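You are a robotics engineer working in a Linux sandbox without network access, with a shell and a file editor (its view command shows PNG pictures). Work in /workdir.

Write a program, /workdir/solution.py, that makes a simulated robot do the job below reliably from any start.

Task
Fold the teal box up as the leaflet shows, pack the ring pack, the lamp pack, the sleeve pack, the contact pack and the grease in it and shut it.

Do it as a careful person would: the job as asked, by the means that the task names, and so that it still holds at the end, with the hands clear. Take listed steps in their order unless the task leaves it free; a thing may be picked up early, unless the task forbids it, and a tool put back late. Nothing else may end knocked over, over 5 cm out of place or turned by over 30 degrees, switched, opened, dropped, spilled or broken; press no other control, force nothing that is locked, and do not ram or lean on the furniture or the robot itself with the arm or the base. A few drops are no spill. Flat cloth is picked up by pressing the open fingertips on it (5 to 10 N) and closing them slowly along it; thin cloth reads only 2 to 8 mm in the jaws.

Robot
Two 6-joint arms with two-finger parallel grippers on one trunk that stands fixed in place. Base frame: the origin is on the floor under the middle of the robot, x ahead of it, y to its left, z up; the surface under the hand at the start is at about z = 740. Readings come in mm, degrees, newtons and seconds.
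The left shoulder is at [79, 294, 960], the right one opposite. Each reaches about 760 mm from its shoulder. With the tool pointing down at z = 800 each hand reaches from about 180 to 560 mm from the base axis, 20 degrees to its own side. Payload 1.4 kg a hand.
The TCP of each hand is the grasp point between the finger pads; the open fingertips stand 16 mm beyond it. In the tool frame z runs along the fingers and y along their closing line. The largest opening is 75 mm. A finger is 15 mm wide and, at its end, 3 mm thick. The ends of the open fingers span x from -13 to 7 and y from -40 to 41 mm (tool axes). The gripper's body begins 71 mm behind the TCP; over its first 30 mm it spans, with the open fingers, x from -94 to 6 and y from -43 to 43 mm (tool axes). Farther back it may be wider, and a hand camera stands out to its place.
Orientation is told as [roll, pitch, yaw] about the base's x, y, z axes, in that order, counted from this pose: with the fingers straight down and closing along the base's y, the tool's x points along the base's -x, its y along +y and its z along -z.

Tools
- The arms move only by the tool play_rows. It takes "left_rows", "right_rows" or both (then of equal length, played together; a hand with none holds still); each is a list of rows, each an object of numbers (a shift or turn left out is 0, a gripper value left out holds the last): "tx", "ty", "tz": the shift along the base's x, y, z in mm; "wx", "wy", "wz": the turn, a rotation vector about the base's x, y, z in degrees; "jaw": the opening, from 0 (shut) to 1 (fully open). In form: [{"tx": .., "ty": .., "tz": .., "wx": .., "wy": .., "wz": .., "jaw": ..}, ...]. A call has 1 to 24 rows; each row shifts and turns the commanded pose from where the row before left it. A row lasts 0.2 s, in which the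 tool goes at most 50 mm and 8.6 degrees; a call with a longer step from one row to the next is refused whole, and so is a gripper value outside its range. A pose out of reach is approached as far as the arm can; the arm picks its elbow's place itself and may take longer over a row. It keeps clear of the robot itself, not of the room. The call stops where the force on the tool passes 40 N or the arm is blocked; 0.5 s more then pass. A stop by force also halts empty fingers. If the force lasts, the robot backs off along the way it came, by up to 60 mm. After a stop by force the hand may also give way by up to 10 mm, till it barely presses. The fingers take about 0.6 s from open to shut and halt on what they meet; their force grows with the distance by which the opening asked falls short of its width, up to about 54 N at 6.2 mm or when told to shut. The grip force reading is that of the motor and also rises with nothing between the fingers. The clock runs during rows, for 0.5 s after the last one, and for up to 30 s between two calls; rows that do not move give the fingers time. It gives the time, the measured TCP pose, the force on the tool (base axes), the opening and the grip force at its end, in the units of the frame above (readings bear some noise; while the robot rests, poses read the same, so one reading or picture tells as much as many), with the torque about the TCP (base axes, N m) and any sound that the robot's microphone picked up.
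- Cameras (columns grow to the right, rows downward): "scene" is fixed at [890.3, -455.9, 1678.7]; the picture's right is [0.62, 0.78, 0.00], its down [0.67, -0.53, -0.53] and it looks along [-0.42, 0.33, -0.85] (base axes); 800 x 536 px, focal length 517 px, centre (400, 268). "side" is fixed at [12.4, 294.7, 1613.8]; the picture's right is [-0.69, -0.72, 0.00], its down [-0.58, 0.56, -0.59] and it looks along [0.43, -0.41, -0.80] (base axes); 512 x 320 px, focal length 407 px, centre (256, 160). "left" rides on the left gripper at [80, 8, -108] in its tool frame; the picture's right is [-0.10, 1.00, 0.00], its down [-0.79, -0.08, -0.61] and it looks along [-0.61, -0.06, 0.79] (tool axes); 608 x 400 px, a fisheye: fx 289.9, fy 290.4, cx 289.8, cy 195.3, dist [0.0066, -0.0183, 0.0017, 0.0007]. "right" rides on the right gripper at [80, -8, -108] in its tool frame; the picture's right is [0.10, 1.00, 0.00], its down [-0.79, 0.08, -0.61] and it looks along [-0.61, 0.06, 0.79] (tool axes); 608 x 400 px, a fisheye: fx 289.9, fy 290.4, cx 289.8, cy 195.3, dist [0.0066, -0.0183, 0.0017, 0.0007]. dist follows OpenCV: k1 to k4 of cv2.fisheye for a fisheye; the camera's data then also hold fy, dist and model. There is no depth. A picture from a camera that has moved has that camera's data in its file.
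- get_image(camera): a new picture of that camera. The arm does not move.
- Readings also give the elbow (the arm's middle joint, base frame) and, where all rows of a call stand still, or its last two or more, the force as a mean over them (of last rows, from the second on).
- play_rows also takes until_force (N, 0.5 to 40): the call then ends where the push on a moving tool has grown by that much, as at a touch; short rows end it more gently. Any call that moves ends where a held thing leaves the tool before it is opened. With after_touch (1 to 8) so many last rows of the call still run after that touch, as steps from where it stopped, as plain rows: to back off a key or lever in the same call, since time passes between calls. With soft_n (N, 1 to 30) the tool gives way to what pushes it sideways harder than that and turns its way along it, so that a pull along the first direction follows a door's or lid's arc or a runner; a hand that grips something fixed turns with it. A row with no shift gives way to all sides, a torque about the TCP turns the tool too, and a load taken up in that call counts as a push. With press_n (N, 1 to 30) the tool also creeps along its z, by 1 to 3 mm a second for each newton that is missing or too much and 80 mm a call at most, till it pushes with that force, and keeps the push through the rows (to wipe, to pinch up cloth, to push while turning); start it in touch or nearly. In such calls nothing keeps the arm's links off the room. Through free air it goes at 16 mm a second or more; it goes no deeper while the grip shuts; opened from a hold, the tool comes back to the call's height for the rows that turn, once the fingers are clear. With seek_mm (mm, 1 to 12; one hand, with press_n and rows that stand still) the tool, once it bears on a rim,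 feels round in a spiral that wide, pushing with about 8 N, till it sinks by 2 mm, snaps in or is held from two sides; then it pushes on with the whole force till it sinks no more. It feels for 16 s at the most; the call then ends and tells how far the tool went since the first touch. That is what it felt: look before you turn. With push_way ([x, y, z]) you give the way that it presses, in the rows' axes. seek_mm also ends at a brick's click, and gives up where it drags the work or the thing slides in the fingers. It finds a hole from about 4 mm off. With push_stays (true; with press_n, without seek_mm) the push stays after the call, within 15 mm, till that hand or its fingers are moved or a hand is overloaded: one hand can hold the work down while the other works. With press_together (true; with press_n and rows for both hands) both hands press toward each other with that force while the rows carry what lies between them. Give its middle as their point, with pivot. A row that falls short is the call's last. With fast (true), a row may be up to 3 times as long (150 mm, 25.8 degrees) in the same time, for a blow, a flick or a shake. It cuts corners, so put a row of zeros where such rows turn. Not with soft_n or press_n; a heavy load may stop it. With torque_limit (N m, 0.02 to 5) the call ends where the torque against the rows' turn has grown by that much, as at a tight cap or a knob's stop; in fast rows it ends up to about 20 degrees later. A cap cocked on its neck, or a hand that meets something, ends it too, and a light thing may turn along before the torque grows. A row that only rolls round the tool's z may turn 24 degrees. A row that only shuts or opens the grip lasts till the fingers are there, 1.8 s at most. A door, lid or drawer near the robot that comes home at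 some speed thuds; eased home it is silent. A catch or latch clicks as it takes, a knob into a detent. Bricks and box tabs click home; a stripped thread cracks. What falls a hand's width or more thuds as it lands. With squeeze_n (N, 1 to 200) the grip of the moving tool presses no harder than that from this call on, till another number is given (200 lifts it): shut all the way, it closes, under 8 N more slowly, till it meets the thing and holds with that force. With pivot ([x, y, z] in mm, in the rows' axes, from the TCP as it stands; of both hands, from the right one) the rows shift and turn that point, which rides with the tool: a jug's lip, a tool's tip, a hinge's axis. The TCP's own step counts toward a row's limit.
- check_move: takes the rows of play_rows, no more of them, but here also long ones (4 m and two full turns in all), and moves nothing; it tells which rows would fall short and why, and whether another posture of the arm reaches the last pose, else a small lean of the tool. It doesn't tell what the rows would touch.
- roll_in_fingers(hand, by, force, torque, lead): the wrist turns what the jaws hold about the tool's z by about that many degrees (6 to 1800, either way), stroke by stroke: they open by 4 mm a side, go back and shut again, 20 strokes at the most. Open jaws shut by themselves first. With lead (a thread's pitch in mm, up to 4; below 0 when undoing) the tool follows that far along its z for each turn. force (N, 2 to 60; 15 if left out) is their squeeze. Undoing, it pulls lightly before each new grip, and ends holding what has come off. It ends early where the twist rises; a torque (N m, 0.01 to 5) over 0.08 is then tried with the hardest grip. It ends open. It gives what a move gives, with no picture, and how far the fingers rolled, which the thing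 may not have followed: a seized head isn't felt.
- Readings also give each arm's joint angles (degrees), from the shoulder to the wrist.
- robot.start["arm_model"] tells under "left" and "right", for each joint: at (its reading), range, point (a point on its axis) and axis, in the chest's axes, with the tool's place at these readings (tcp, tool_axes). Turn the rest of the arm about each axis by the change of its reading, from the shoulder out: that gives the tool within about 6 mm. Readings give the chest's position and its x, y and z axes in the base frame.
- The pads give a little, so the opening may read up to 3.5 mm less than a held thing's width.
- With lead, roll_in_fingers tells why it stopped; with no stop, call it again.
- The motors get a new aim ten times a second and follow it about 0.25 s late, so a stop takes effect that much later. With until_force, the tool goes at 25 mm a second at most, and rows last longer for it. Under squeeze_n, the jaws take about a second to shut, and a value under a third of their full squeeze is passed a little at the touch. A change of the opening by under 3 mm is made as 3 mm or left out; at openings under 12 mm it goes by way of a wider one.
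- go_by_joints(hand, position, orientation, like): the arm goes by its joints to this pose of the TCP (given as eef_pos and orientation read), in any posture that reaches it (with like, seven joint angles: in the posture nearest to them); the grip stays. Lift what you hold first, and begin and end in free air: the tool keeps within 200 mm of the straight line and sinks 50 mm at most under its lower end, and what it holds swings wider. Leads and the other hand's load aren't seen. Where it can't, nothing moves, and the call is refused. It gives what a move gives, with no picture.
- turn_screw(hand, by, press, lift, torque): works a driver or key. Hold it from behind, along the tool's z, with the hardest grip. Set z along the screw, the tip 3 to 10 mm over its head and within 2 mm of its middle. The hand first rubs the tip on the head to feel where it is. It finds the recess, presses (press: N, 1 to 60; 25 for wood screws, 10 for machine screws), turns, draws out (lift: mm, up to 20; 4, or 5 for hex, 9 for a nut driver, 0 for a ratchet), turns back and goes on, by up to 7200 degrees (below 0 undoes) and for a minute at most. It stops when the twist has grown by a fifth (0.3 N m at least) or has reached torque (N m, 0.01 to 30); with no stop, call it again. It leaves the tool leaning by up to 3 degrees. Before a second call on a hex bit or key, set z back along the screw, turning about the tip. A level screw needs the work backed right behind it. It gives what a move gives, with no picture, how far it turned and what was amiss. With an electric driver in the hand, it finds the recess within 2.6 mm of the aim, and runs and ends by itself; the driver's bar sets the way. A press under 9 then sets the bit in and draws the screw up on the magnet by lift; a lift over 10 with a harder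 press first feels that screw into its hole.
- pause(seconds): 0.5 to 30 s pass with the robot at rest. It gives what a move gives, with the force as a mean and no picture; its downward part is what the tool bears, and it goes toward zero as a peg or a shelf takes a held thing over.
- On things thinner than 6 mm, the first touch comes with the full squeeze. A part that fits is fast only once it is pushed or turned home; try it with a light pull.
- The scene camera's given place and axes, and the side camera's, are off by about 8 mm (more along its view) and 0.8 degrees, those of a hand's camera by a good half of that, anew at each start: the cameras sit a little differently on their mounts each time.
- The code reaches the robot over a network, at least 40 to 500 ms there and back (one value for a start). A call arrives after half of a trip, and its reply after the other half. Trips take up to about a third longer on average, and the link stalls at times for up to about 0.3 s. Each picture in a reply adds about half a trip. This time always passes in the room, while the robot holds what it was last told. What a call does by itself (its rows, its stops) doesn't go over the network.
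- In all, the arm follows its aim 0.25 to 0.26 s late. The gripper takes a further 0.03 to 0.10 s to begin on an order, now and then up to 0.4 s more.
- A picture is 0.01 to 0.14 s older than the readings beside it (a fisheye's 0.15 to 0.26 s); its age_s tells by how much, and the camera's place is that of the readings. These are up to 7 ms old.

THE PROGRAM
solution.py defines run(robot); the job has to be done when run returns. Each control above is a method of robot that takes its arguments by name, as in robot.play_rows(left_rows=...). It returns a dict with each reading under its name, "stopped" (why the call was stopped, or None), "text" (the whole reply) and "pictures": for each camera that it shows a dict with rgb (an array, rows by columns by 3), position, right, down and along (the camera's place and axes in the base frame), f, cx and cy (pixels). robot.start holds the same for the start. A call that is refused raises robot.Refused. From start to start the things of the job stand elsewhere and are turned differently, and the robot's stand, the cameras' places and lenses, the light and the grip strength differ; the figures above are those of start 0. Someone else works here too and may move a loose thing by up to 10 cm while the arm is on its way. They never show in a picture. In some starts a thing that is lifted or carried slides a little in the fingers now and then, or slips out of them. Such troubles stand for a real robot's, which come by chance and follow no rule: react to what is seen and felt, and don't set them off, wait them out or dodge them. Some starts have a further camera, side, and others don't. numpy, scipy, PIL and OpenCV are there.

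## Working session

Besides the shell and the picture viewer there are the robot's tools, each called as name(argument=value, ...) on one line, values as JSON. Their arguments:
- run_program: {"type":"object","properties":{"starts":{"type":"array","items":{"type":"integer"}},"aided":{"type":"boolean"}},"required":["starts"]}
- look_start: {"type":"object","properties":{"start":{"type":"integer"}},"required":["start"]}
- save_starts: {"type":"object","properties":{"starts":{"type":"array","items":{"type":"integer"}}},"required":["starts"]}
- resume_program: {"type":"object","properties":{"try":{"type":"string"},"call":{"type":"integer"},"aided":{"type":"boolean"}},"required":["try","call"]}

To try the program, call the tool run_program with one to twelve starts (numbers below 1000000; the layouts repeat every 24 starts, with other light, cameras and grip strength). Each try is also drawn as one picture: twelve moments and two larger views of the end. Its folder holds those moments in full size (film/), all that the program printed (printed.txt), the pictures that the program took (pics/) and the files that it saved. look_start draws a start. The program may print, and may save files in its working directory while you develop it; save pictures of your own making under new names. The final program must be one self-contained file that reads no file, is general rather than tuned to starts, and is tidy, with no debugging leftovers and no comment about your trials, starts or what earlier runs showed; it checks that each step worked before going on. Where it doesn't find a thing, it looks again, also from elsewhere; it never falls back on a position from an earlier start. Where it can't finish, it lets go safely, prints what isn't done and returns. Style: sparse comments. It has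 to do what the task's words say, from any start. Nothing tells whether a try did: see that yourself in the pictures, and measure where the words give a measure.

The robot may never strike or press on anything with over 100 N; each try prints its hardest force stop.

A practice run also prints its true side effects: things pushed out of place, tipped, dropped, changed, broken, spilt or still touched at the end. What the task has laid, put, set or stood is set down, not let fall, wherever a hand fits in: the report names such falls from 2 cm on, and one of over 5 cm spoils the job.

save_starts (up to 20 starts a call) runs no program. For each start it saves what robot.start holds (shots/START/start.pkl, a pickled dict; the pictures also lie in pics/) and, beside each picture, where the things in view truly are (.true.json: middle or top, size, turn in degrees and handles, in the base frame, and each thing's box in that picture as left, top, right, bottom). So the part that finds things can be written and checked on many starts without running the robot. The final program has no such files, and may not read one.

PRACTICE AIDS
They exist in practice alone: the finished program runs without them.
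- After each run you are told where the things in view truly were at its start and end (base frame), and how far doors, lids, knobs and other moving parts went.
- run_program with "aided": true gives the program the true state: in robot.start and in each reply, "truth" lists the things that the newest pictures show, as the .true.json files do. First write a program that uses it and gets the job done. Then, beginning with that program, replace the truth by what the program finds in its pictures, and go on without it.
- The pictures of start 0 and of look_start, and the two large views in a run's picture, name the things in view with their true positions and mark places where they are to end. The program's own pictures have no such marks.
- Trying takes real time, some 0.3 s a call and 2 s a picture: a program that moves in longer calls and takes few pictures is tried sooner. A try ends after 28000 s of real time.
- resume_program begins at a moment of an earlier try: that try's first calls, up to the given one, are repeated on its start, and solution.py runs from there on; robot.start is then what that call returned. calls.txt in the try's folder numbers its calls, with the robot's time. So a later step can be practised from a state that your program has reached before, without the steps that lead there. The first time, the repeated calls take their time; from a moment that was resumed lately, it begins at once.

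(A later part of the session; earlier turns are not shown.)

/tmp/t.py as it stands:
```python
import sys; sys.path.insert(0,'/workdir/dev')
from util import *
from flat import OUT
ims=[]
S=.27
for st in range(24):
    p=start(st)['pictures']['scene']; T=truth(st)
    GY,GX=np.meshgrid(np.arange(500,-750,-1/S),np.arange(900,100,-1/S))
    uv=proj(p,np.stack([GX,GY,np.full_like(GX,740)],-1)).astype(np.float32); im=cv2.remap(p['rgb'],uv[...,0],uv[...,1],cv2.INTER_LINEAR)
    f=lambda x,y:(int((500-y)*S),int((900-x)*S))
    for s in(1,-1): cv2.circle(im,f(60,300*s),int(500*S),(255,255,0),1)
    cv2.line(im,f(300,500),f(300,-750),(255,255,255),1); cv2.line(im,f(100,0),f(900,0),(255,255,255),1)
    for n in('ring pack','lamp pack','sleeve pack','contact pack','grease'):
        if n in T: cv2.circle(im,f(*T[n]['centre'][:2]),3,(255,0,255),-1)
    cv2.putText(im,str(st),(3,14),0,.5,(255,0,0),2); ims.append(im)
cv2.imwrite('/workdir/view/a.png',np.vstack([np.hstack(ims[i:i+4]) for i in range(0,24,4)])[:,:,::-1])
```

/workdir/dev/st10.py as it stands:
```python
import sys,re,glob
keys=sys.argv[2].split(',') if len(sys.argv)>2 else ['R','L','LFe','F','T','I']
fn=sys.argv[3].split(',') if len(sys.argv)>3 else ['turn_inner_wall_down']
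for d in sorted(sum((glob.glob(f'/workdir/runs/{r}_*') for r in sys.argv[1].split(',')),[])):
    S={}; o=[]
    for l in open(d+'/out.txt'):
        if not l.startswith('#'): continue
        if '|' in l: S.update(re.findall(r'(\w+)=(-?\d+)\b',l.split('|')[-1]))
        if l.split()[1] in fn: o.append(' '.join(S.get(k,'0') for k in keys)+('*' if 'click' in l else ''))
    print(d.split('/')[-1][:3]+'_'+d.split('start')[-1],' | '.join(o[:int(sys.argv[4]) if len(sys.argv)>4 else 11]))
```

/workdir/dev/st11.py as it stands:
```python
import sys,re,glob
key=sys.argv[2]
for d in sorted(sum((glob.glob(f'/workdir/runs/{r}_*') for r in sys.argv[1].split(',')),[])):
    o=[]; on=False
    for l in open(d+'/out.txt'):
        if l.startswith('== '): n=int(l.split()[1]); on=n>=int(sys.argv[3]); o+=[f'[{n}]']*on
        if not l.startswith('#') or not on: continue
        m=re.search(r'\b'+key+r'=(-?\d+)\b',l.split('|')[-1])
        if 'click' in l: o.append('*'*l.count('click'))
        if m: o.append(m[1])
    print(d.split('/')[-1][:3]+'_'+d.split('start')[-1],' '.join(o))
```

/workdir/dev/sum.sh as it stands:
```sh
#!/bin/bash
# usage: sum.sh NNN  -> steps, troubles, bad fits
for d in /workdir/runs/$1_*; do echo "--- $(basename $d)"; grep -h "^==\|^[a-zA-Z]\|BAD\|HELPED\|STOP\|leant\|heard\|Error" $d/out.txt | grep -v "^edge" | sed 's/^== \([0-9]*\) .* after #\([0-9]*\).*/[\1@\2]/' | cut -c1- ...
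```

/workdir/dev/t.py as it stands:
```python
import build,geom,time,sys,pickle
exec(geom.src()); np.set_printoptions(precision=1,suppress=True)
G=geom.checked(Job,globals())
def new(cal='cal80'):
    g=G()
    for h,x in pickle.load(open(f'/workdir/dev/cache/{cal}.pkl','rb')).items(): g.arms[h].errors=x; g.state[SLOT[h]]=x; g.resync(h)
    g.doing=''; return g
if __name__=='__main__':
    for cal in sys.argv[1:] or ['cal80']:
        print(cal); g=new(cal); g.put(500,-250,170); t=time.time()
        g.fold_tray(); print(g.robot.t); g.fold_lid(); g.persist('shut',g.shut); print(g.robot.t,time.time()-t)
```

```bash
cd /workdir; dev/sum.sh 077 100 | sed -E 's/\[([2-9])@[0-9]+\] //g' | cut -c1-900; python3 dev/st10.py 077 R,L,LFe,T,I
```

```text
--- 077_start0
[1@13] [10@160] #176 turn_inner_wall_down t=391 STOP stopped in row 3 (left hand): the held thing left the tool; the #177 turn_inner_wall_down t=393 STOP stopped in row 3 (left hand): the held thing left the tool; the #186 press_tabs t=413 ['heard: click, click'] l[-69 -85 63] e[2 -2 -12] F[2 -1 14] o9/10 | 400,-86,2 [11@191] [12@209] [13@222] [14@235] [15@246] [16@273] [17@292] [18@308] [19@325] #337 carry_to t=738 STOP stopped in row 1 (left hand): the held thing left the tool; the comman l[-5 [20@340] [21@356] [22@372] FAULT tuck  fit left BAD 51/35 e[47.5 -121.7 2.7] T:71/80 B:90/40 Lid:90/44 LBe:102/94 Lw:111/99 Flap:90/44  fit left BAD 49/49 e[47.5 -121.7 2.7] B:90/36 Lid:90/41 LBe:102/94 Lw:111/99 Flap:90/44  fit left BAD 83/72 e[31.8 -128. 5.8] R:97/89 T:71/80 B:90/33 Rw:100/86 Lid:90/37 LBe:101/91 Lw:121/ shutting the lid: a pose was out of reach  fit right BAD 50/85 e[8.1 -46.5
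--- 077_start1
[1@13] clearing the table: a pose was out of reach clearing the table: a pose was out of reach clearing the table: a pose was out of reach clearing the table: a pose was out of reach clearing the table: a pose was out of reach Not done: clearing the table (it failed every time), and all that comes after it. 
--- 077_start11
[1@13] [10@209] #235 press_tabs t=424 ['heard: click, click'] l[-69 -89 64] e[2 -6 -12] F[1 0 22] o9/10 | 399,-84,20 [11@239] [12@265] [13@278] [14@291] [15@302] [16@329] [17@348] [18@365] [19@381] [20@397] [21@414] [22@430] DONE real 55.62307891845703 
--- 077_start17
[1@13] [10@223] #247 press_tabs t=480 ['heard: click, click'] l[-67 -85 65] e[4 -1 -11] F[-1 1 15] o9/6 | 397,-89,20 [11@252] [12@270] [13@283] [14@296] [15@307] [16@333] [17@352] [18@368] [19@384] [20@404] [21@420] [22@436] DONE real 59.03142869472504 
--- 077_start18
[1@13] [10@155] FAULT spring rolling the front wall over: injected rolling the front wall over: a pose was out of reach rolling the front wall over: a pose was out of reach Not done: rolling the front wall over (it failed every time), and all that comes after it. 
--- 077_start19
[1@13] [10@168] FAULT spring rolling the front wall over: injected rolling the front wall over: a pose was out of reach rolling the front wall over: a pose was out of reach Not done: rolling the front wall over (it failed every time), and all that comes after it. 
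--- 077_start20
[1@13] [10@176] #200 press_tabs t=382 ['heard: click, click'] l[-69 -87 63] e[1 -3 -12] F[0 0 14] o9/5 | 399,-83,205 [11@205] [12@223] [13@236] [14@249] [15@260] [16@286] [17@305] [18@341] [19@357] [20@373] [21@389] [22@406] DONE real 52.180600094795224 
--- 077_start22
[1@13] [10@145] #170 press_tabs t=336 ['heard: click, click'] l[-69 -84 64] e[2 -1 -11] F[2 -2 23] o9/9 | 400,-86,20 [11@174] [12@192] [13@205] [14@218] [15@229] [16@256] [17@275] FAULT carry [18@311] [19@327] [20@343] [21@359] [22@375] FAULT tuck  fit left BAD 38/68 e[48.5 -111.6 2.8] T:72/80 B:90/35 Lid:90/39 Flap:90/48  fit left BAD 49/57 e[48.5 -111.6 2.8] B:90/35 Lid:90/39 Flap:90/48 shutting the lid: a pose was out of reach Not done: shutting the lid (it failed every time), and all that comes after it. 
--- 077_start23
[1@13] [10@154] #180 press_tabs t=370 ['heard: click, click'] l[-68 -89 63] e[2 -6 -13] F[1 0 24] o9/10 | 399,-81,20 [11@184] [12@202] [13@215] [14@228] [15@239] [16@264] [17@283] [18@300] [19@316] [20@332] [21@348] [22@364] DONE real 54.377067891756695 
--- 077_start3
[1@13] [10@154] #179 press_tabs t=364 ['heard: click, click'] l[-67 -86 61] e[4 -3 -14] F[2 -1 22] o9/10 | 398,-85,2 [11@183] [12@201] [13@214] [14@227] [15@238] [16@264] [17@283] [18@300] [19@317] [20@333] [21@350] #360 carry_to t=709 STOP stopped in row 4 (left hand): the held thing left the tool; the comman l[-1 [22@381] DONE real 53.01141375700633 
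--- 077_start4
[1@13] [10@156] #181 press_tabs t=411 ['heard: click, click'] l[-69 -90 60] e[1 -6 -15] F[1 0 21] o9/11 | 399,-83,20 [11@185] [12@203] [13@216] [14@229] [15@240] [16@265] [17@284] [18@300] [19@316] [20@332] [21@348] [22@364] DONE real 57.94390385150909 
--- 077_start9
[1@13] [10@140] #165 press_tabs t=306 ['heard: click, click'] l[-69 -88 60] e[2 -4 -15] F[1 3 22] o9/10 | T=81 I=99 [11@169] [12@187] [13@200] [14@213] [15@224] [16@251] [17@270] [18@290] [19@306] [20@322] [21@338] [22@354] DONE real 48.51850488583247 
077_0 88 84 114 70 15 | 88 84 98 64 8 | 89 89 93 90 31 | 90 90 90 94 47 | 90 90 90 94 52 | 90 90 90 94 54 | 89 90 90 93 58 | 88 89 90 71 110
077_1 
077_11 88 83 116 70 14 | 88 83 97 59 7 | 89 89 93 90 28 | 89 89 90 80 19 | 89 89 90 90 72 | 89 89 90 89 67 | 89 89 90 70 110
077_17 88 89 108 77 20 | 88 87 94 71 13 | 89 90 92 93 40 | 89 90 90 94 49 | 89 90 90 93 58 | 89 89 90 70 107
077_18 88 86 113 73 16 | 88 87 94 67 9 | 89 90 93 92 29 | 90 90 90 94 46 | 89 90 90 93 58 | 88 89 90 70 110
077_19 88 84 116 70 16 | 88 86 94 62 10 | 89 89 93 91 32 | 89 90 92 94 50 | 89 90 90 94 58 | 88 89 90 70 109
077_20 88 83 115 68 15 | 88 83 101 63 10 | 89 89 93 88 37 | 89 89 90 93 50 | 89 89 90 92 60 | 88 88 90 70 110
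077_22 88 89 109 77 20 | 88 87 93 69 13 | 89 90 92 92 40 | 89 90 90 94 55 | 89 90 90 93 60 | 88 89 90 70 110
077_23 88 81 114 63 20 | 88 82 96 52 13 | 88 87 94 71 44 | 88 87 92 63 34 | 88 88 90 78 82 | 88 88 90 74 83 | 88 88 90 70 110
077_3 88 83 113 66 19 | 88 86 94 61 13 | 89 89 93 90 34 | 89 90 92 93 52 | 89 90 90 93 59 | 88 88 90 70 110
077_4 88 81 113 62 21 | 88 82 98 53 14 | 88 86 93 67 53 | 88 88 89 76 70 | 88 88 89 75 77 | 88 88 90 70 110
077_9 88 85 115 72 17 | 88 86 94 65 10 | 89 89 93 90 33 | 89 90 90 93 52 | 89 89 90 93 60 | 88 89 90 70 110
```

```bash
cd /workdir && python3 dev/st11.py 077 T 10; for n in 18 19; do awk '/^FAULT/{p=1} p' runs/077_start$n/out.txt | cut -c1-200 | sed -E 's/F\[[^]]*\]//g' | grep -v "let_go.*| $\|restate\|park.*| $" | head -24; done
```

```text
077_0 [10] 5 7 6 60 70 64 90 94 93 71 73 74 ** 80 82 84 83 [11] 82 [12] [13] [14] [15] 81 [16] 80 [17] [18] [19] [20] [21] [22] 81
077_1 
077_11 [10] 4 7 59 70 59 90 80 90 89 70 72 78 ** 81 82 [11] 81 [12] [13] [14] [15] 80 [16] 79 [17] [18] [19] [20] [21] [22]
077_17 [10] 5 7 6 62 77 71 93 94 93 70 74 ** 81 82 84 83 [11] 82 [12] [13] [14] [15] 81 [16] 80 81 80 [17] [18] [19] [20] [21] [22]
077_18 [10] 5 7 6 61 73 67 92 94 93 70 72 73
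077_19 [10] 4 7 60 70 62 91 94 70 71 70
077_20 [10] 4 7 6 59 68 63 88 93 92 70 71 73 ** 81 83 84 82 [11] 81 [12] 80 [13] 81 80 [14] [15] 79 [16] 80 79 80 79 [17] [18] [19] [20] [21] [22]
077_22 [10] 5 7 6 62 77 69 92 94 93 70 72 73 80 ** 81 83 82 [11] 81 [12] [13] 80 81 [14] [15] 80 [16] [17] [18] [19] [20] [21] [22]
077_23 [10] 4 7 6 57 63 52 71 63 78 74 70 72 71 72 ** 80 79 [11] 78 [12] [13] [14] 77 [15] 76 [16] 77 76 75 [17] [18] [19] [20] [21] [22]
077_3 [10] 5 7 61 66 61 90 93 70 72 76 ** 81 82 81 [11] 80 79 80 [12] 79 [13] [14] [15] 78 [16] 77 [17] [18] [19] [20] [21] [22]
077_4 [10] 5 8 7 56 62 53 67 76 75 70 71 70 71 ** 80 79 [11] 78 [12] 77 [13] 76 [14] [15] [16] 75 74 [17] [18] [19] [20] [21] [22]
077_9 [10] 5 7 6 61 72 65 90 93 70 72 73 78 ** 81 82 81 [11] 80 [12] [13] 79 [14] [15] [16] 78 79 78 [17] [18] [19] [20] [21] [22]
FAULT spring
rolling the front wall over: injected
#176 let_go t=374 l[32 -85 8] e[1 0 1]  o9/48 | 436,-202,189 
#177 let_go t=377 l[48 -89 106] e[1 -2 -4]  o75/0 | T=73 I=106 L=88
#184 look t=388 r[68 120 176] e[0 -1 1]  o75/0 | 
 fit right ok 297/4 e[0.8 -3.3 -0. ] RBe:54/66
#187 look t=394 l[53 -114 176] e[1 0 1]  o75/0 | 
 fit left ok 269/0 e[1.1 -3.9 0.1] T:46/73 I:46/106 RBe:57/66 LFe:81/90
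#190 look t=401 l[60 -79 178] e[-2 0 3]  o75/0 | 
 fit left ok 205/1 e[4.4 -3. -0.5] T:58/73 I:54/106 RBe:57/66
#192 look t=403 l[54 -150 173] e[-2 2 -2]  o75/0 | 
 fit left ok 269/1 e[2.2 -3.9 0.4] T:51/73 I:42/106 LFe:82/90
#194 take_wall t=406 l[79 -79 103] e[-3 5 6]  o44/0 | 
#195 take_wall t=408 ['left hand out of reach, approached as far as the arm can: row 1 (row 1: the arm would meet the other arm; shor'] l[78 -77 101] e[33 6 75]  o44/0 | 
rolling the front wall over: a pose was out of reach
#204 look t=422 r[71 120 175] e[2 -1 0]  o75/0 | 
 fit right ok 344/1 e[0.5 -2.6 0. ] 
#207 look t=428 l[49 -113 177] e[-2 1 2]  o75/0 | 
 fit left ok 290/1 e[0.4 -3. 0.2] T:43/73 I:48/106 LFe:82/90
#210 look t=435 l[62 -81 176] e[0 -2 1]  o75/0 | 
 fit left ok 204/4 e[4.2 -3. -0.7] T:56/73 I:58/106
#212 look t=437 l[55 -150 173] e[-1 2 -2]  o75/0 | 
 fit left ok 261/0 e[2.1 -3.8 0.4] T:51/73 I:42/106 LFe:82/90
#214 take_wall t=440 l[78 -84 103] e[-3 0 5]  o44/0 | 
FAULT spring
rolling the front wall over: injected
#189 let_go t=369 l[30 -81 7] e[1 0 0]  o9/55 | 434,-206,189 t1 z743 
#190 let_go t=372 l[45 -85 102] e[0 -1 -8]  o75/0 | 434,-206,189 T=70 B=-1
#197 look t=382 r[71 119 174] e[2 -3 -1]  o75/0 | 
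 fit right ok 305/1 e[0. 0.1 -0.5] 
#200 look t=387 l[50 -113 177] e[-2 1 2]  o75/0 | 
 fit left ok 291/5 e[-1.5 -0.2 -0.3] T:43/70 RBe:55/66 I:47/109 LFe:72/90
#203 look t=394 l[62 -81 175] e[0 -2 0]  o75/0 | 
 fit left ok 201/2 e[3.4 -0.3 -1.4] T:59/70 RBe:52/66 I:57/109 LFe:81/90
#205 look t=396 l[57 -149 170] e[0 2 -5]  o75/0 | 
 fit left ok 273/1 e[1.1 -0.9 -0.2] T:50/70 RBe:56/66 I:47/109 LFe:82/90
#207 take_wall t=399 l[59 -86 104] e[-2 -3 7]  o44/0 | 
#208 take_wall t=400 ['left hand out of reach, approached as far as the arm can: row 1 (row 1: the arm would meet the other arm; shor'] l[59 -86 105] e[34 -3 79]  o44/0 | 
rolling the front wall over: a pose was out of reach
#217 look t=413 r[71 120 174] e[2 -1 -1]  o75/0 | 
 fit right ok 337/2 e[-1.2 0.6 -0.4] RBe:56/66
#220 look t=419 l[51 -112 177] e[0 3 2]  o75/0 | 
 fit left ok 292/0 e[-1.2 -0.1 -0.4] T:43/70 RBe:53/66 I:49/109
#223 look t=425 l[65 -83 176] e[2 -3 1]  o75/0 | 
 fit left ok 194/3 e[3.7 -0.1 -1.5] T:62/70 RBe:53/66 I:61/109
#225 look t=427 l[57 -154 169] e[0 -3 -6]  o75/0 | 
 fit left ok 282/0 e[0.3 -1.1 -0.1] T:55/70 RBe:55/66 I:62/109
#227 take_wall t=430 l[61 -83 103] e[0 0 6]  o44/0 | 
```

```bash
cd /workdir && awk '/^== 19 /{p=1} /^== 20 /{p=0} p' runs/077_start0/out.txt | cut -c1-260; echo; awk '/^== 21 /{p=1} /^== 22 /{p=0} p' runs/077_start3/out.txt | cut -c1-220 | sed -n 6,16p; cat runs/077_start0/printed.txt | head; ls runs/077_start0
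```

```text
== 19 packing the sleeve pack after #325 real 49
#326 look t=719 l[27 -108 172] e[2 -1 -3] F[-1 1 0] o75/0 | 
 fit left ok 183/0 e[0.6 -0.8 0.4] T:71/80
#328 take_up t=722 l[-128 -212 89] e[0 -2 -1] F[0 0 1] o75/0 | 
#329 take_up t=723 l[-128 -212 38] e[-1 -2 0] F[1 1 1] o75/0 | 
  find sleeve pack (array([412., 223., 142.]), array([-2,  2,  0]))
#331 take_up t=725 l[-124 -215 33] e[0 -2 -1] F[0 0 1] o75/0 | 
#332 take_up t=727 l[-125 -213 17] e[0 0 1] F[2 -1 1] o75/0 | 
#333 take_up t=728 l[-125 -213 7] e[-1 0 0] F[5 -2 2] o75/0 | 
#334 take_up t=732 l[-124 -212 6] e[0 1 -1] F[-3 2 0] o35/16 | sl=414,222,750
#335 carry_to t=734 l[-123 -215 87] e[1 -2 -5] F[3 -3 -1] o35/16 | sl=411,223,831t1
#336 carry_to t=736 l[-56 -37 89] e[0 -3 -3] F[3 -8 -1] o36/0 | sl=437,37,818t2
#337 carry_to t=738 STOP stopped in row 1 (left hand): the held thing left the tool; the comman l[-57 -37 85] e[-1 -3 49] F[0 0 0] o0/6 | sl=437,38,753
#338 carry_to t=740 l[-56 -37 101] e[1 -1 -4] F[-1 2 0] o0/6 | 
#339 pack t=743 l[-25 -97 175] e[0 1 -3] F[-1 1 0] o75/0 | 
  find sleeve pack (array([444.,  27., 117.]), array([  7, -11,  -1]))

  find grease (array([453., 202.,  -8.]), array([-2,  1,  0]))
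#356 take_up t=702 l[-155 -173 35] e[0 1 1] F[0 1 0] o75/0 | 
#357 take_up t=703 l[-156 -173 16] e[-1 1 0] F[-2 2 0] o75/0 | 
#358 take_up t=704 l[-155 -174 7] e[0 0 0] F[0 0 1] o75/0 | 
#359 take_up t=707 l[-156 -175 5] e[0 -1 -2] F[-1 0 -1] o48/16 | gr=454,201,751
#360 carry_to t=709 STOP stopped in row 4 (left hand): the held thing left the tool; the comman l[-155 -177 83] e[0 -2 -8] F[1 -2 0] o36/0 | gr=455,201,751
#361 carry_to t=711 l[-154 -177 102] e[1 -1 -3] F[1 0 -1] o0/44 | 
#362 pack t=716 l[59 -31 174] e[-1 -1 -4] F[-1 1 0] o75/0 | 
  find grease NONE
#364 hunt t=718 l[-103 -224 174] e[0 1 -1] F[-1 1 1] o75/0 | 
  find grease (array([452., 203.,  -0.]), array([-3,  2,  0]))
calls.txt
film
film.png
map.pkl
out.txt
pics
pics.pkl
printed.txt
solution.py
states.pkl
```

```bash
cd /workdir && awk '/^FAULT tuck/{p=1} p' runs/077_start22/out.txt | sed -E 's/ (ri|gr|sl|co|la)=[^ ]*//g' | cut -c1-200 | head -24; echo; grep -n "out of reach" runs/077_start1/out.txt | cut -c1-300 | head -4; awk '/^== 1 /{p=1} p' runs/077_start1/out.txt | grep -B8 -m1 "^clearing" | cut -c1-200; head -c 1500 runs/077_start1/out.txt | grep edge
```

```text
FAULT tuck
#390 shut t=740 r[10 0 80] e[-2 6 8] F[-2 3 5] o0/43 | Lid=76 Flap=51
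#391 shut t=741 r[10 0 76] e[-2 6 10] F[1 3 7] o0/43 | Lid=80 Flap=41
#392 shut t=743 l[8 -136 99] e[-2 4 -1] F[-2 3 -1] o70/0 | B=91 Lid=84 Flap=50
#393 shut t=744 r[11 -3 63] e[-1 6 7] F[4 3 8] o0/43 | Lid=86 Flap=37
#394 shut t=749 r[12 -3 59] e[0 6 4] F[0 2 13] o0/43 | Lid=87 Flap=18
#395 shut t=752 r[12 0 165] e[1 2 -4] F[5 -1 -2] o0/43 | Lid=57 Flap=41
#396 park t=754 r[182 213 190] e[-3 2 0] F[-4 1 1] o0/43 | Lid=53
#397 look t=756 l[24 -67 176] e[2 0 1] F[1 -3 -1] o70/0 | 
 fit left ok 196/34 e[-3.7 -2.5 0.2] T:72/80 Lid:91/53 Flap:90/41
#399 is_shut t=758 l[20 -68 176] e[3 1 1] F[1 -2 -1] o70/0 | 
#401 look t=760 l[22 -107 176] e[3 2 1] F[-2 7 2] o70/0 | 
 fit left ok 199/39 e[-3.3 -1.7 0.2] T:72/80 Lid:81/53 Flap:90/41
#403 shut t=762 l[12 -121 120] e[2 4 0] F[-3 5 -1] o70/0 | 
#404 shut t=764 l[11 -87 47] e[1 1 1] F[1 -4 2] o70/0 | RBe=88
#405 slip_under_lid t=767 r[123 250 145] e[-1 3 0] F[-2 0 1] o0/43 | 
#406 slip_under_lid t=770 r[62 233 24] e[0 3 -1] F[2 0 2] o0/43 | B=51
#407 shut t=773 r[34 135 172] e[-1 4 -1] F[-3 2 -1] o0/43 |
#408 shut t=775 l[11 -86 47] e[1 2 1] F[-1 -1 0] o70/0 r[14 49 176] e[-1 5 -1] F[6 -1 1] o0/43 | 411,-27,212 Lid=59
#409 shut t=776 r[-11 34 162] e[-23 26 26] F[6 4 6] o0/43 | 413,-16,213
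#410 shut t=778 l[12 -125 73] e[2 0 -2] F[0 0 -3] o70/0 | 402,-2,212 Lid=58
#411 shut t=779 r[1 8 130] e[-11 8 15] F[4 1 4] o0/43 | 384,20,210 Flap=42
#412 shut t=781 r[3 9 111] e[-9 7 11] F[3 1 3] o0/44 | 378,30,210 B=66
#413 shut t=782 r[2 10 99] e[-10 7 13] F[1 1 4] o0/43 | 375,36,210 RBe=104

69:#64 take_up t=132 ['left hand out of reach, approached as far as the arm can: row 2 (row 2: the arm would meet the other arm; shor'] l[135 -198 77] e[2 -1 39] F[-1 -2 1] o75/0 | 
70:clearing the table: a pose was out of reach
98:#92 take_up t=184 ['left hand out of reach, approached as far as the arm can: row 2 (row 2: the arm would meet the other arm; shor'] l[133 -195 76] e[1 2 38] F[-1 0 0] o75/0 | 
99:clearing the table: a pose was out of reach
#57 take_up t=117 l[-175 -211 4] e[1 0 -3] F[1 0 0] o31/17 | co=574,-63,749
#58 carry_to t=118 l[-171 -213 37] e[3 -2 -9] F[-7 10 -2] o31/17 | co=571,-61,781t1
#59 carry_to t=121 l[-154 -517 66] e[-26 23 24] F[-3 3 5] o31/16 | co=436,207,810t3
#60 carry_to t=122 l[-158 -515 65] e[-30 25 35] F[3 -2 12] o31/16 | co=440,207,810t5
#61 carry_to t=125 l[-125 -541 4] e[3 -1 2] F[6 -3 20] o31/16 | ri=321,197,750 co=400,218,757t14
#62 carry_to t=128 l[-102 -560 76] e[23 -19 -29] F[0 1 -3] o41/0 | co=401,216,749
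#63 take_up t=131 l[135 -199 91] e[2 -2 1] F[0 -11 0] o75/0 | 
#64 take_up t=132 ['left hand out of reach, approached as far as the arm can: row 2 (row 2: the arm would meet the other arm; shor'] l[135 -198 77] e[2 -1 39] F[-1 -2 1] o75/0 | 
clearing the table: a pose was out of reach
edge (np.float64(-0.19999999999999984), 214) goods {'ri': array([2, 1, 1]), 'la': array([-3, -1,  0]), 'sl': array([1, 1, 0]), 'co': array([ 0, -1,  2]), 'gr': array([1, 0, 0])}
```

```bash
cd /workdir && cat dev/s6.py; ls runs/077_start1/film | head -20; for d in runs/077_*; do echo -n "$(basename $d): "; awk '/^== 22 /{p=1} p' $d/out.txt | grep "^#.* shut" | sed -n '7,14p' | sed -E 's/ (ri|gr|sl|co|la|RBe|Rw|R|I|T)=[^ ]*//g; s/ shut t=[0-9]*//; s/ o[0-9]+\/[0-9]+//g; s/[eF]\[[^]]*\]//g; s/^#[0-9]* //; s/\|( [0-9,-]+ )?//; s/ +/ /g' | tr '\n' ';' | cut -c1-300; echo; done
```

```text
# offline: re-chart from a run's survey pictures, plan parking, draw
from t import *; import glob
def load_view(d):
    k=dict(d['pic'],rgb=cv2.imdecode(d['png'],1)); a=None
    if d['hand']: a=Arm(d['hand']); a.q=d['q']
    return View(k,d['hand'],a)
class H(G):
    def find(s,name,views,*a,**k): return True
    def view(s,h): return None
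    def take_up(s,name,p): s.w=GOODS[name][1]-1; r=super().take_up(name,p); s.log+=f" {name[:2]}{r and tuple(map(int,r))}"; return r
    def spot_for(s,*a): r=super().spot_for(*a); s.log+=f"->{tuple(map(int,r))}"; s.taken=a[1]; return r
    def opening(s,h): return s.w
if __name__=='__main__':
  ims=[]
  for d in sorted(glob.glob(f'/workdir/runs/{sys.argv[1]}_*')):
    st=pickle.loads(pickle.load(open(d+'/states.pkl','rb'))[1]); P=[p for p in pickle.load(open(d+'/pics.pkl','rb')) if p['hand'] and p['n']<=st['n']]
    V=[load_view(p) for p in P][-10:]
    g=H(); g.doing=''; g.log=''; g.w=2; g.lim=(1,14,-99); g.state=st['state'].copy(); g.put(*g.state[BOX]); g.goods=st['goods']; g.packed=set(); g.taken=None
    for h in HANDS: g.arms[h].errors=g.state[SLOT[h]]; g.resync(h)
    g.chart(V); was={n:g.corners(n) for n in GOODS}
    try:
        g.clear_bench(); now={n:g.corners(n) for n in GOODS}; g.put(*PACKING); g.angles['front']=90; g.log+='\n   '; g.park('right')
        for n in GOODS: g.pack(n)
    except Trouble as x: print(x)
    print(d[-7:],g.log)
    im=np.zeros((*g.bare.shape,3),np.uint8); im[g.bare]=200; im[g.tall]=(0,0,200)
    if g.taken is not None: im[g.taken&g.bare]=(200,200,120)
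    im=cv2.resize(im,None,fx=3,fy=3,interpolation=0)
    for n in GOODS:
        for C,c in ((was,(255,0,0)),(now,(0,150,0))): cv2.polylines(im,[cv2.convexHull((cells(C[n])*3+1).astype(np.int32))],True,c,2)
    im=np.ascontiguousarray(im[::-1,::-1][:,:480]); cv2.putText(im,d[-7:],(5,20),0,.6,(0,255,255)); ims.append(im)
  while len(ims)%3: ims.append(ims[0]*0)
  cv2.imwrite('/workdir/view/a.png',np.vstack([np.hstack(ims[i:i+3]) for i in range(0,len(ims),3)]))
00_0s.png
01_20s.png
02_38s.png
03_63s.png
04_80s.png
05_102s.png
06_125s.png
07_151s.png
08_183s.png
09_233s.png
10_276s.png
11_320s.png
077_start0: r[9 0 121] Lid=56;r[11 1 104] Lid=64 Lw=99;r[11 2 100] B=91 Lid=66;l[10 -94 74] B=90 Flap=71;r[10 -2 83] B=91 Lid=75 Flap=56;r[10 -3 76] B=89 Lid=80 Flap=41;l[9 -139 100] B=91 Lid=85 Flap=48;r[11 -5 64] Lid=86 Flap=37;

077_start1: 
077_start11: r[8 3 118] Lid=55;r[10 3 102] B=91 Lid=63;r[10 3 100] Lid=64;l[9 -96 75] Flap=66;l[10 -81 68] B=90 Flap=90;l[11 -67 69] Flap=108;r[12 -1 70] Lid=86 Flap=91;l[7 -142 98] B=87 Lid=87;

077_start17: r[7 3 122] Lid=55;r[10 4 105] Lid=62;r[10 4 99] B=91 Lid=66;l[12 -94 77] Flap=69;l[13 -78 71] Lid=65 Flap=94;l[14 -66 72] B=90 Lid=66 Flap=109;r[9 1 79] B=87 Lid=81 Flap=100;r[10 2 65] Lid=89 Flap=90;

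077_start18: 
077_start19: 
077_start20: r[9 3 122] Lid=56;r[12 2 104] Lid=64;r[11 3 100] Lid=66;l[8 -94 75] Flap=67;l[8 -80 70] Flap=87;l[9 -67 70] Flap=105;r[12 -1 70] Lid=87 Flap=92;l[8 -140 100] B=87 Flap=91;

077_start22: r[8 4 118] Lid=57;r[10 5 101] Lid=64;r[10 5 99] Lid=66;l[11 -91 76] Flap=69;r[10 0 80] Lid=76 Flap=51;r[10 0 76] Lid=80 Flap=41;l[8 -136 99] B=91 Lid=84 Flap=50;r[11 -3 63] Lid=86 Flap=37;

077_start23: r[9 1 121] Lid=54;r[10 3 106] Lid=61;r[10 2 98] B=91 Lid=65;l[13 -95 75] Flap=70;l[12 -79 68] Flap=92;l[13 -65 70] Flap=109;r[12 -1 65] Lid=87 Flap=92;l[10 -139 101] B=88 Lid=88 Flap=91;

077_start3: r[10 1 118] Lid=57;r[12 2 103] Lid=64;r[12 1 99] Lid=66;l[9 -92 75] Flap=69;l[9 -77 69] Flap=90;l[9 -67 69] Flap=104;r[14 -3 67] Lid=87 Flap=92;l[8 -138 100] B=88 Flap=91;

077_start4: r[11 2 118] Lid=56;r[13 1 102] B=91 Lid=64;r[13 1 99] Lid=66;l[9 -95 77] ;l[9 -80 70] Flap=88;l[10 -65 71] Lid=65 Flap=108;r[12 -1 73] Lid=85 Flap=92;l[6 -141 101] B=87;

077_start9: r[9 1 119] Lid=57;r[12 1 102] Lid=65;r[11 2 99] Lid=66;l[9 -94 76] Flap=68;l[9 -80 69] Flap=88;l[10 -66 70] Flap=106;r[13 -3 68] Lid=86 Flap=92;l[8 -140 100] B=88 Lid=87;
```

View /workdir/runs/077_start1/film.png

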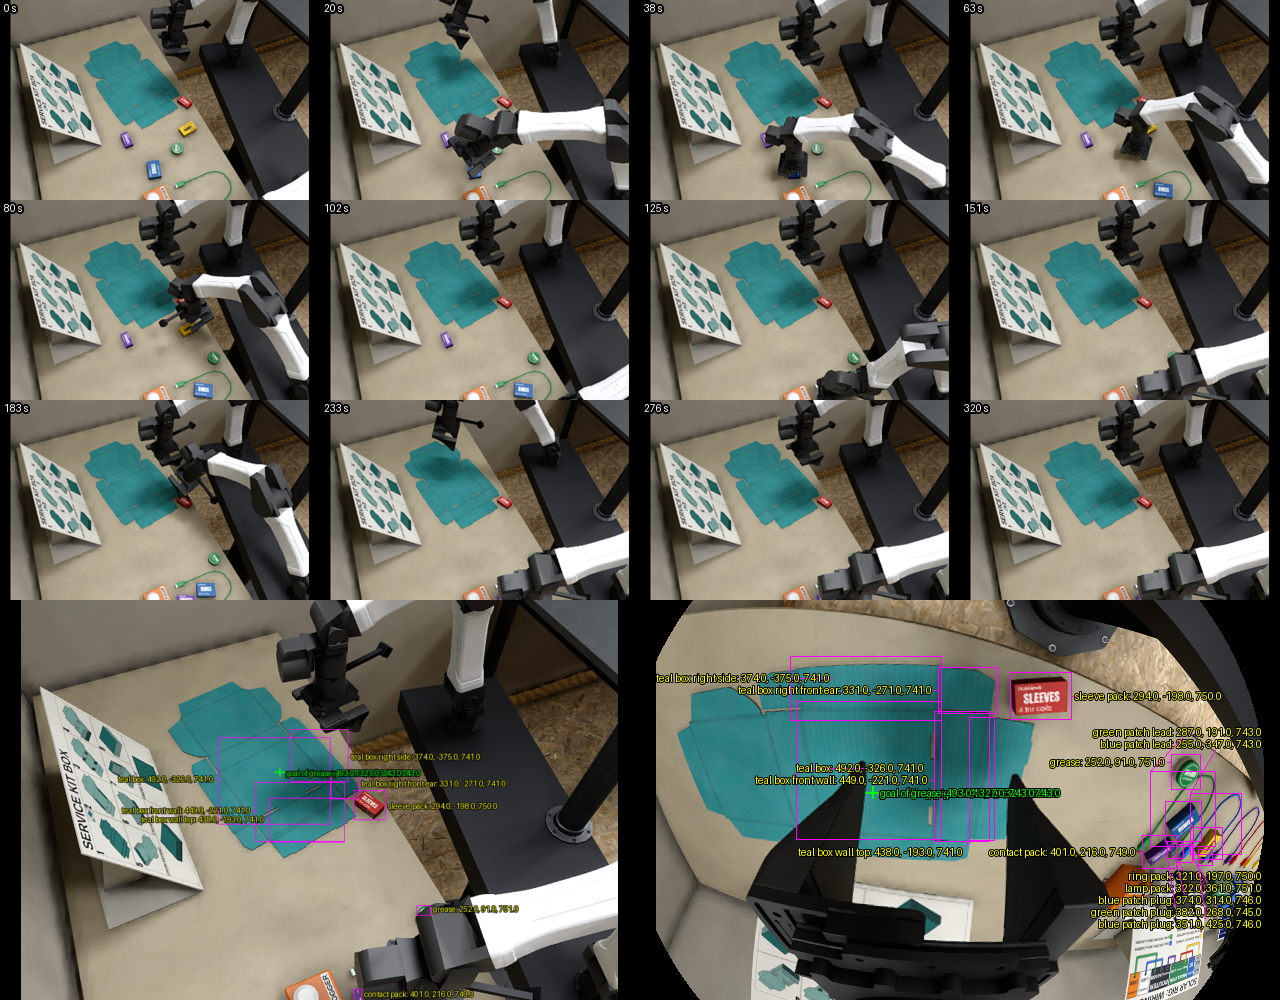

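```bash
cd /workdir/dev && sed -i "s/ims.append(im)$/ims.append(im)/; s/for d in sorted(glob.glob(f'\/workdir\/runs\/{sys.argv\[1\]}_\*')):/for d in sum((sorted(glob.glob(f'\/workdir\/runs\/{a}')) for a in sys.argv[1:]),[]):/" s6.py && timeout 550 python3 s6.py 077_start1 077_start11 077_start17 077_start19 077_start20 077_start18 2>&1 | tail -40; grep -h "carry_to" ../runs/07[567]_*/out.txt | grep -E "e\[[^]]*([2-9][0-9]|1[5-9])[^]]*\]" | grep -v STOP | cut -c1-120 | head -20
```

```text
  /take_up:942 gap 2 
  /take_up:943 gap 2 
  /take_up:952 gap 5 
  /carry_to:967 gap 3 
  /take_up:942 gap 0 
  /take_up:943 gap 0 
  /take_up:952 gap 2 
  /take_up:954 gap 1 
  /take_up:955 gap 2 
  /take_up:956 gap 2 
  /carry_to:967 gap 1 
  /carry_to:968 gap 1 
_start1  ri(21, 74)->(325, 200, -20, 14) gr(14, 60)->(250, 85, -83, 14) la(14, -159)->(320, 365, 14, 14) co(42, -61)->(405, 220, -13, 35) sl(28, -54)->(635, 125, 18, 42)
    ri(14, -20) la(14, 27) sl(35, 5) co(35, -13) gr(14, -80)
  /take_up:942 gap 1 
  /take_up:943 gap 1 
  /take_up:952 gap 1 
  /take_up:954 gap 3 
  /take_up:955 gap 3 
  /take_up:956 gap 3 
  /carry_to:967 gap 0 
start11  co(14, 23)->(505, 125, -21, 14) gr(14, 40)->(570, 180, -13, 21) ri(35, 4)->(365, 165, -23, 28) la(14, -57)->(275, 110, -76, 14) sl(14, -42)->(450, 185, -16, 14)
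    ri(14, -23) la(14, -76) sl(14, -16) co(14, -21) gr(21, 20)
  /take_up:942 gap 1 
  /take_up:943 gap 1 
  /take_up:952 gap 2 
  /take_up:954 gap 1 
  /take_up:955 gap 1 
  /take_up:956 gap 1 
  /carry_to:967 gap 1 
  /carry_to:968 gap 5 
start17  gr(14, 60)->(500, 145, -19, 14) sl(21, 24)->(580, 130, -18, 21) riNone ri(28, 35)->(300, 140, -68, 28) co(14, -86)->(375, 165, -23, 14) la(14, 32)->(330, 270, -6, 14)
    ri(14, -68) la(14, -6) sl(21, -18) co(14, -23) gr(14, 20)
start19  gr(14, 80)->(335, 165, -26, 14) ri(28, -5)->(500, 115, -22, 28) co(14, 41)->(270, 105, -77, 14)
    ri(14, -22) laNone laNone laNone la(14, 76)->(535, 75, -25, 21) la(21, -25) sl(21, 29) co(14, -77) gr(14, 60)
start20  sl(14, 75)->(435, 185, -17, 14) la(14, -110)->(505, 120, -22, 14) gr(14, 40)->(530, 195, -12, 14)
    riNone riNone ri(35, -65)->(605, 145, -15, 28) ri(28, -15) la(14, -22) sl(14, -17) co(14, 31) gr(14, 20)
  /take_up:942 room 0l-cam 
start18  la(14, 6)->(510, 120, -21, 14) gr(14, -80)->(285, 115, -74, 14) sl(14, 45)->(520, 200, -12, 14)
    ri(14, -67) la(14, -21) sl(14, -12) co(35, 28) gr(14, 60)
#295 carry_to t=581 l[-51 51 53] e[-3 9 17] F[-1 0 4] o46/19 | 401,-24,209 t4 z747 B=37 LBe=86 L=90 ri=473,-46,796t11
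#297 carry_to t=585 l[-44 37 85] e[4 -8 -21] F[1 -4 -2] o58/0 | ri=467,-42,753
#278 carry_to t=552 l[-42 27 89] e[4 -10 -19] F[1 -1 -3] o57/0 | ri=456,-43,753
#342 carry_to t=714 ['left hand out of reach, approached as far as the arm can: row 19 (row 19: the arm would meet the o
#59 carry_to t=121 l[-154 -517 66] e[-26 23 24] F[-3 3 5] o31/16 | co=436,207,810t3
#60 carry_to t=122 l[-158 -515 65] e[-30 25 35] F[3 -2 12] o31/16 | co=440,207,810t5
#62 carry_to t=128 l[-102 -560 76] e[23 -19 -29] F[0 1 -3] o41/0 | co=401,216,749
```

View /workdir/view/a.png

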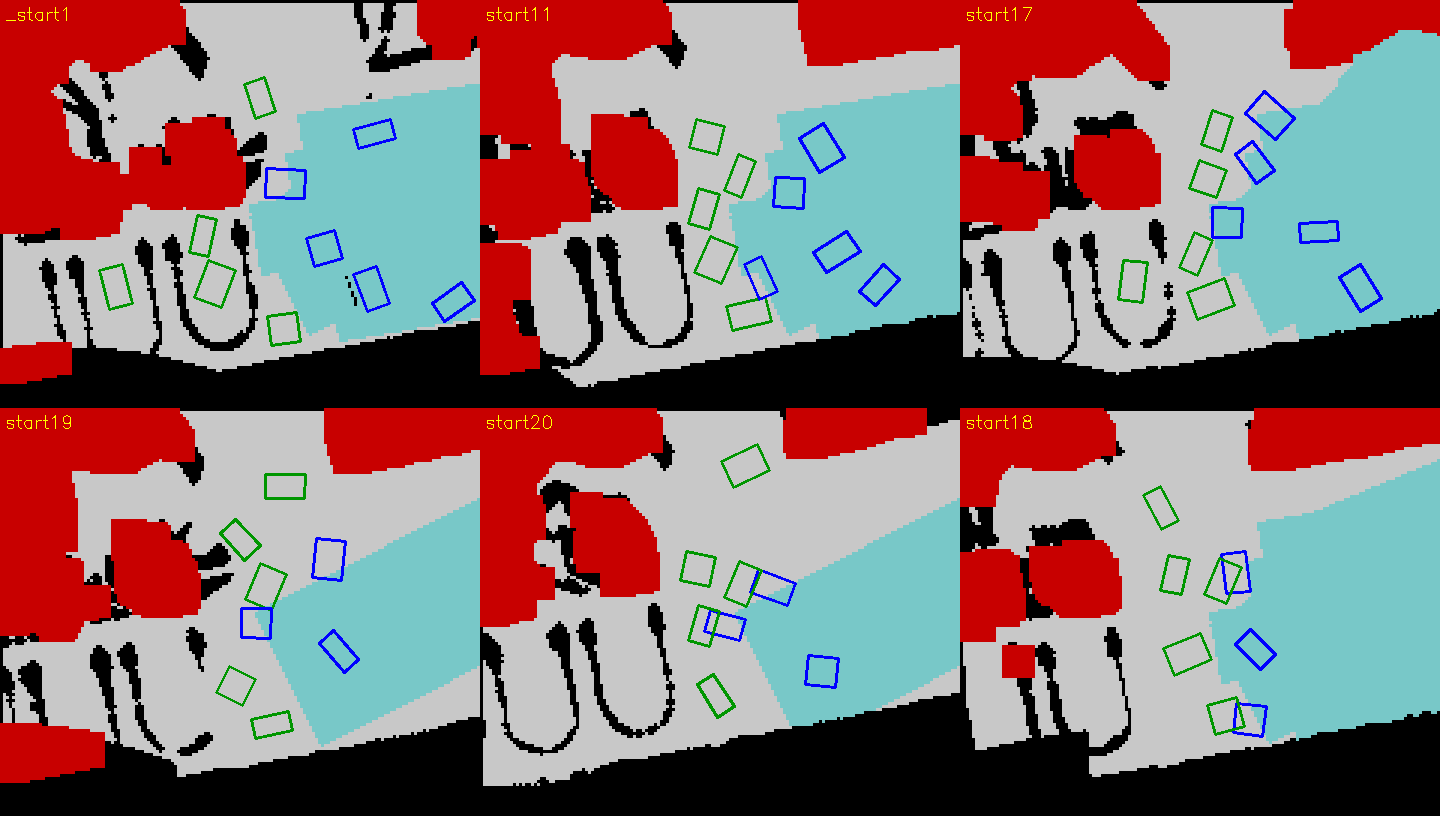

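```bash
cd /workdir && for d in runs/077_*; do awk '/^== 22 /{p=1} p' $d/out.txt | grep "^#.* shut" | sed -n '14,18p' | grep -o " [rl]\[[^]]*\]" | tr '\n' ' ' | sed "s/^/$(basename $d)/"; echo; done; grep -h -A3 "^#29[45] carry_to\|^#27[67] carry_to" runs/075_start{2,32,10}/out.txt runs/076_start7/out.txt | grep -B2 -A2 "e\[-3 9 17\]\|e\[4 -10 -19" | cut -c1-170; grep -h "fit left.*" runs/077_start{3,4,9,11,17,20,23}/out.txt | grep "Lid:" | cut -c1-120
```

```text
077_start0 r[11 -5 64]  r[11 -5 61]  r[12 -4 166]  l[10 -124 118]  l[11 -89 47] 

077_start11 l[7 -142 98]  r[13 -4 54]  r[14 -3 52]  r[12 -3 159] 
077_start17 r[10 2 65]  l[12 -139 101]  r[12 -1 55]  r[13 0 54]  r[12 1 160] 


077_start20 l[8 -140 100]  r[13 -4 55]  r[13 -2 54]  r[15 -1 161] 
077_start22 r[11 -3 63]  r[12 -3 59]  r[12 0 165]  l[12 -121 120]  l[11 -87 47] 
077_start23 l[10 -139 101]  r[13 -4 54]  r[14 -3 52]  r[15 -3 161] 
077_start3 l[8 -138 100]  r[15 -6 53]  r[16 -5 52]  r[18 -5 158] 
077_start4 l[6 -141 101]  r[14 -5 54]  r[15 -5 53]  r[18 -6 157] 
077_start9 l[8 -140 100]  r[14 -5 54]  r[15 -4 52]  r[15 -4 157] 
#294 carry_to t=579 l[-48 40 87] e[0 -2 -4] F[-6 10 -1] o46/19 | B=39 ri=467,-35,829t6
#295 carry_to t=581 l[-51 51 53] e[-3 9 17] F[-1 0 4] o46/19 | 401,-24,209 t4 z747 B=37 LBe=86 L=90 ri=473,-46,796t11
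#296 carry_to t=582 l[-47 45 10] e[1 3 3] F[-2 3 5] o46/19 | 403,-24,208 RBe=93 B=33 LBe=85 ri=468,-42,754t2
#297 carry_to t=585 l[-44 37 85] e[4 -8 -21] F[1 -4 -2] o58/0 | ri=467,-42,753
--
#276 carry_to t=549 l[-50 55 44] e[-2 13 13] F[-4 8 0] o47/16 | 398,-26,207 t9 z754 B=37 LBe=84 ri=467,-56,791t20
#277 carry_to t=550 l[-46 37 13] e[2 -5 9] F[2 0 7] o47/16 | 398,-25,207 ri=457,-42,761t14
#278 carry_to t=552 l[-42 27 89] e[4 -10 -19] F[1 -1 -3] o57/0 | ri=456,-43,753
#279 pack t=554 l[-20 -23 176] e[1 2 -2] F[2 -5 -2] o75/0 | 
  find ring pack (array([457., -44., 119.]), array([ 1, -1,  1]))
 fit left ok 177/12 e[-1.1 0.7 0.2] Lid:-6/4
 fit left ok 270/0 e[-3. 0.6 -0.3] T:72/79 Lid:86/93
```

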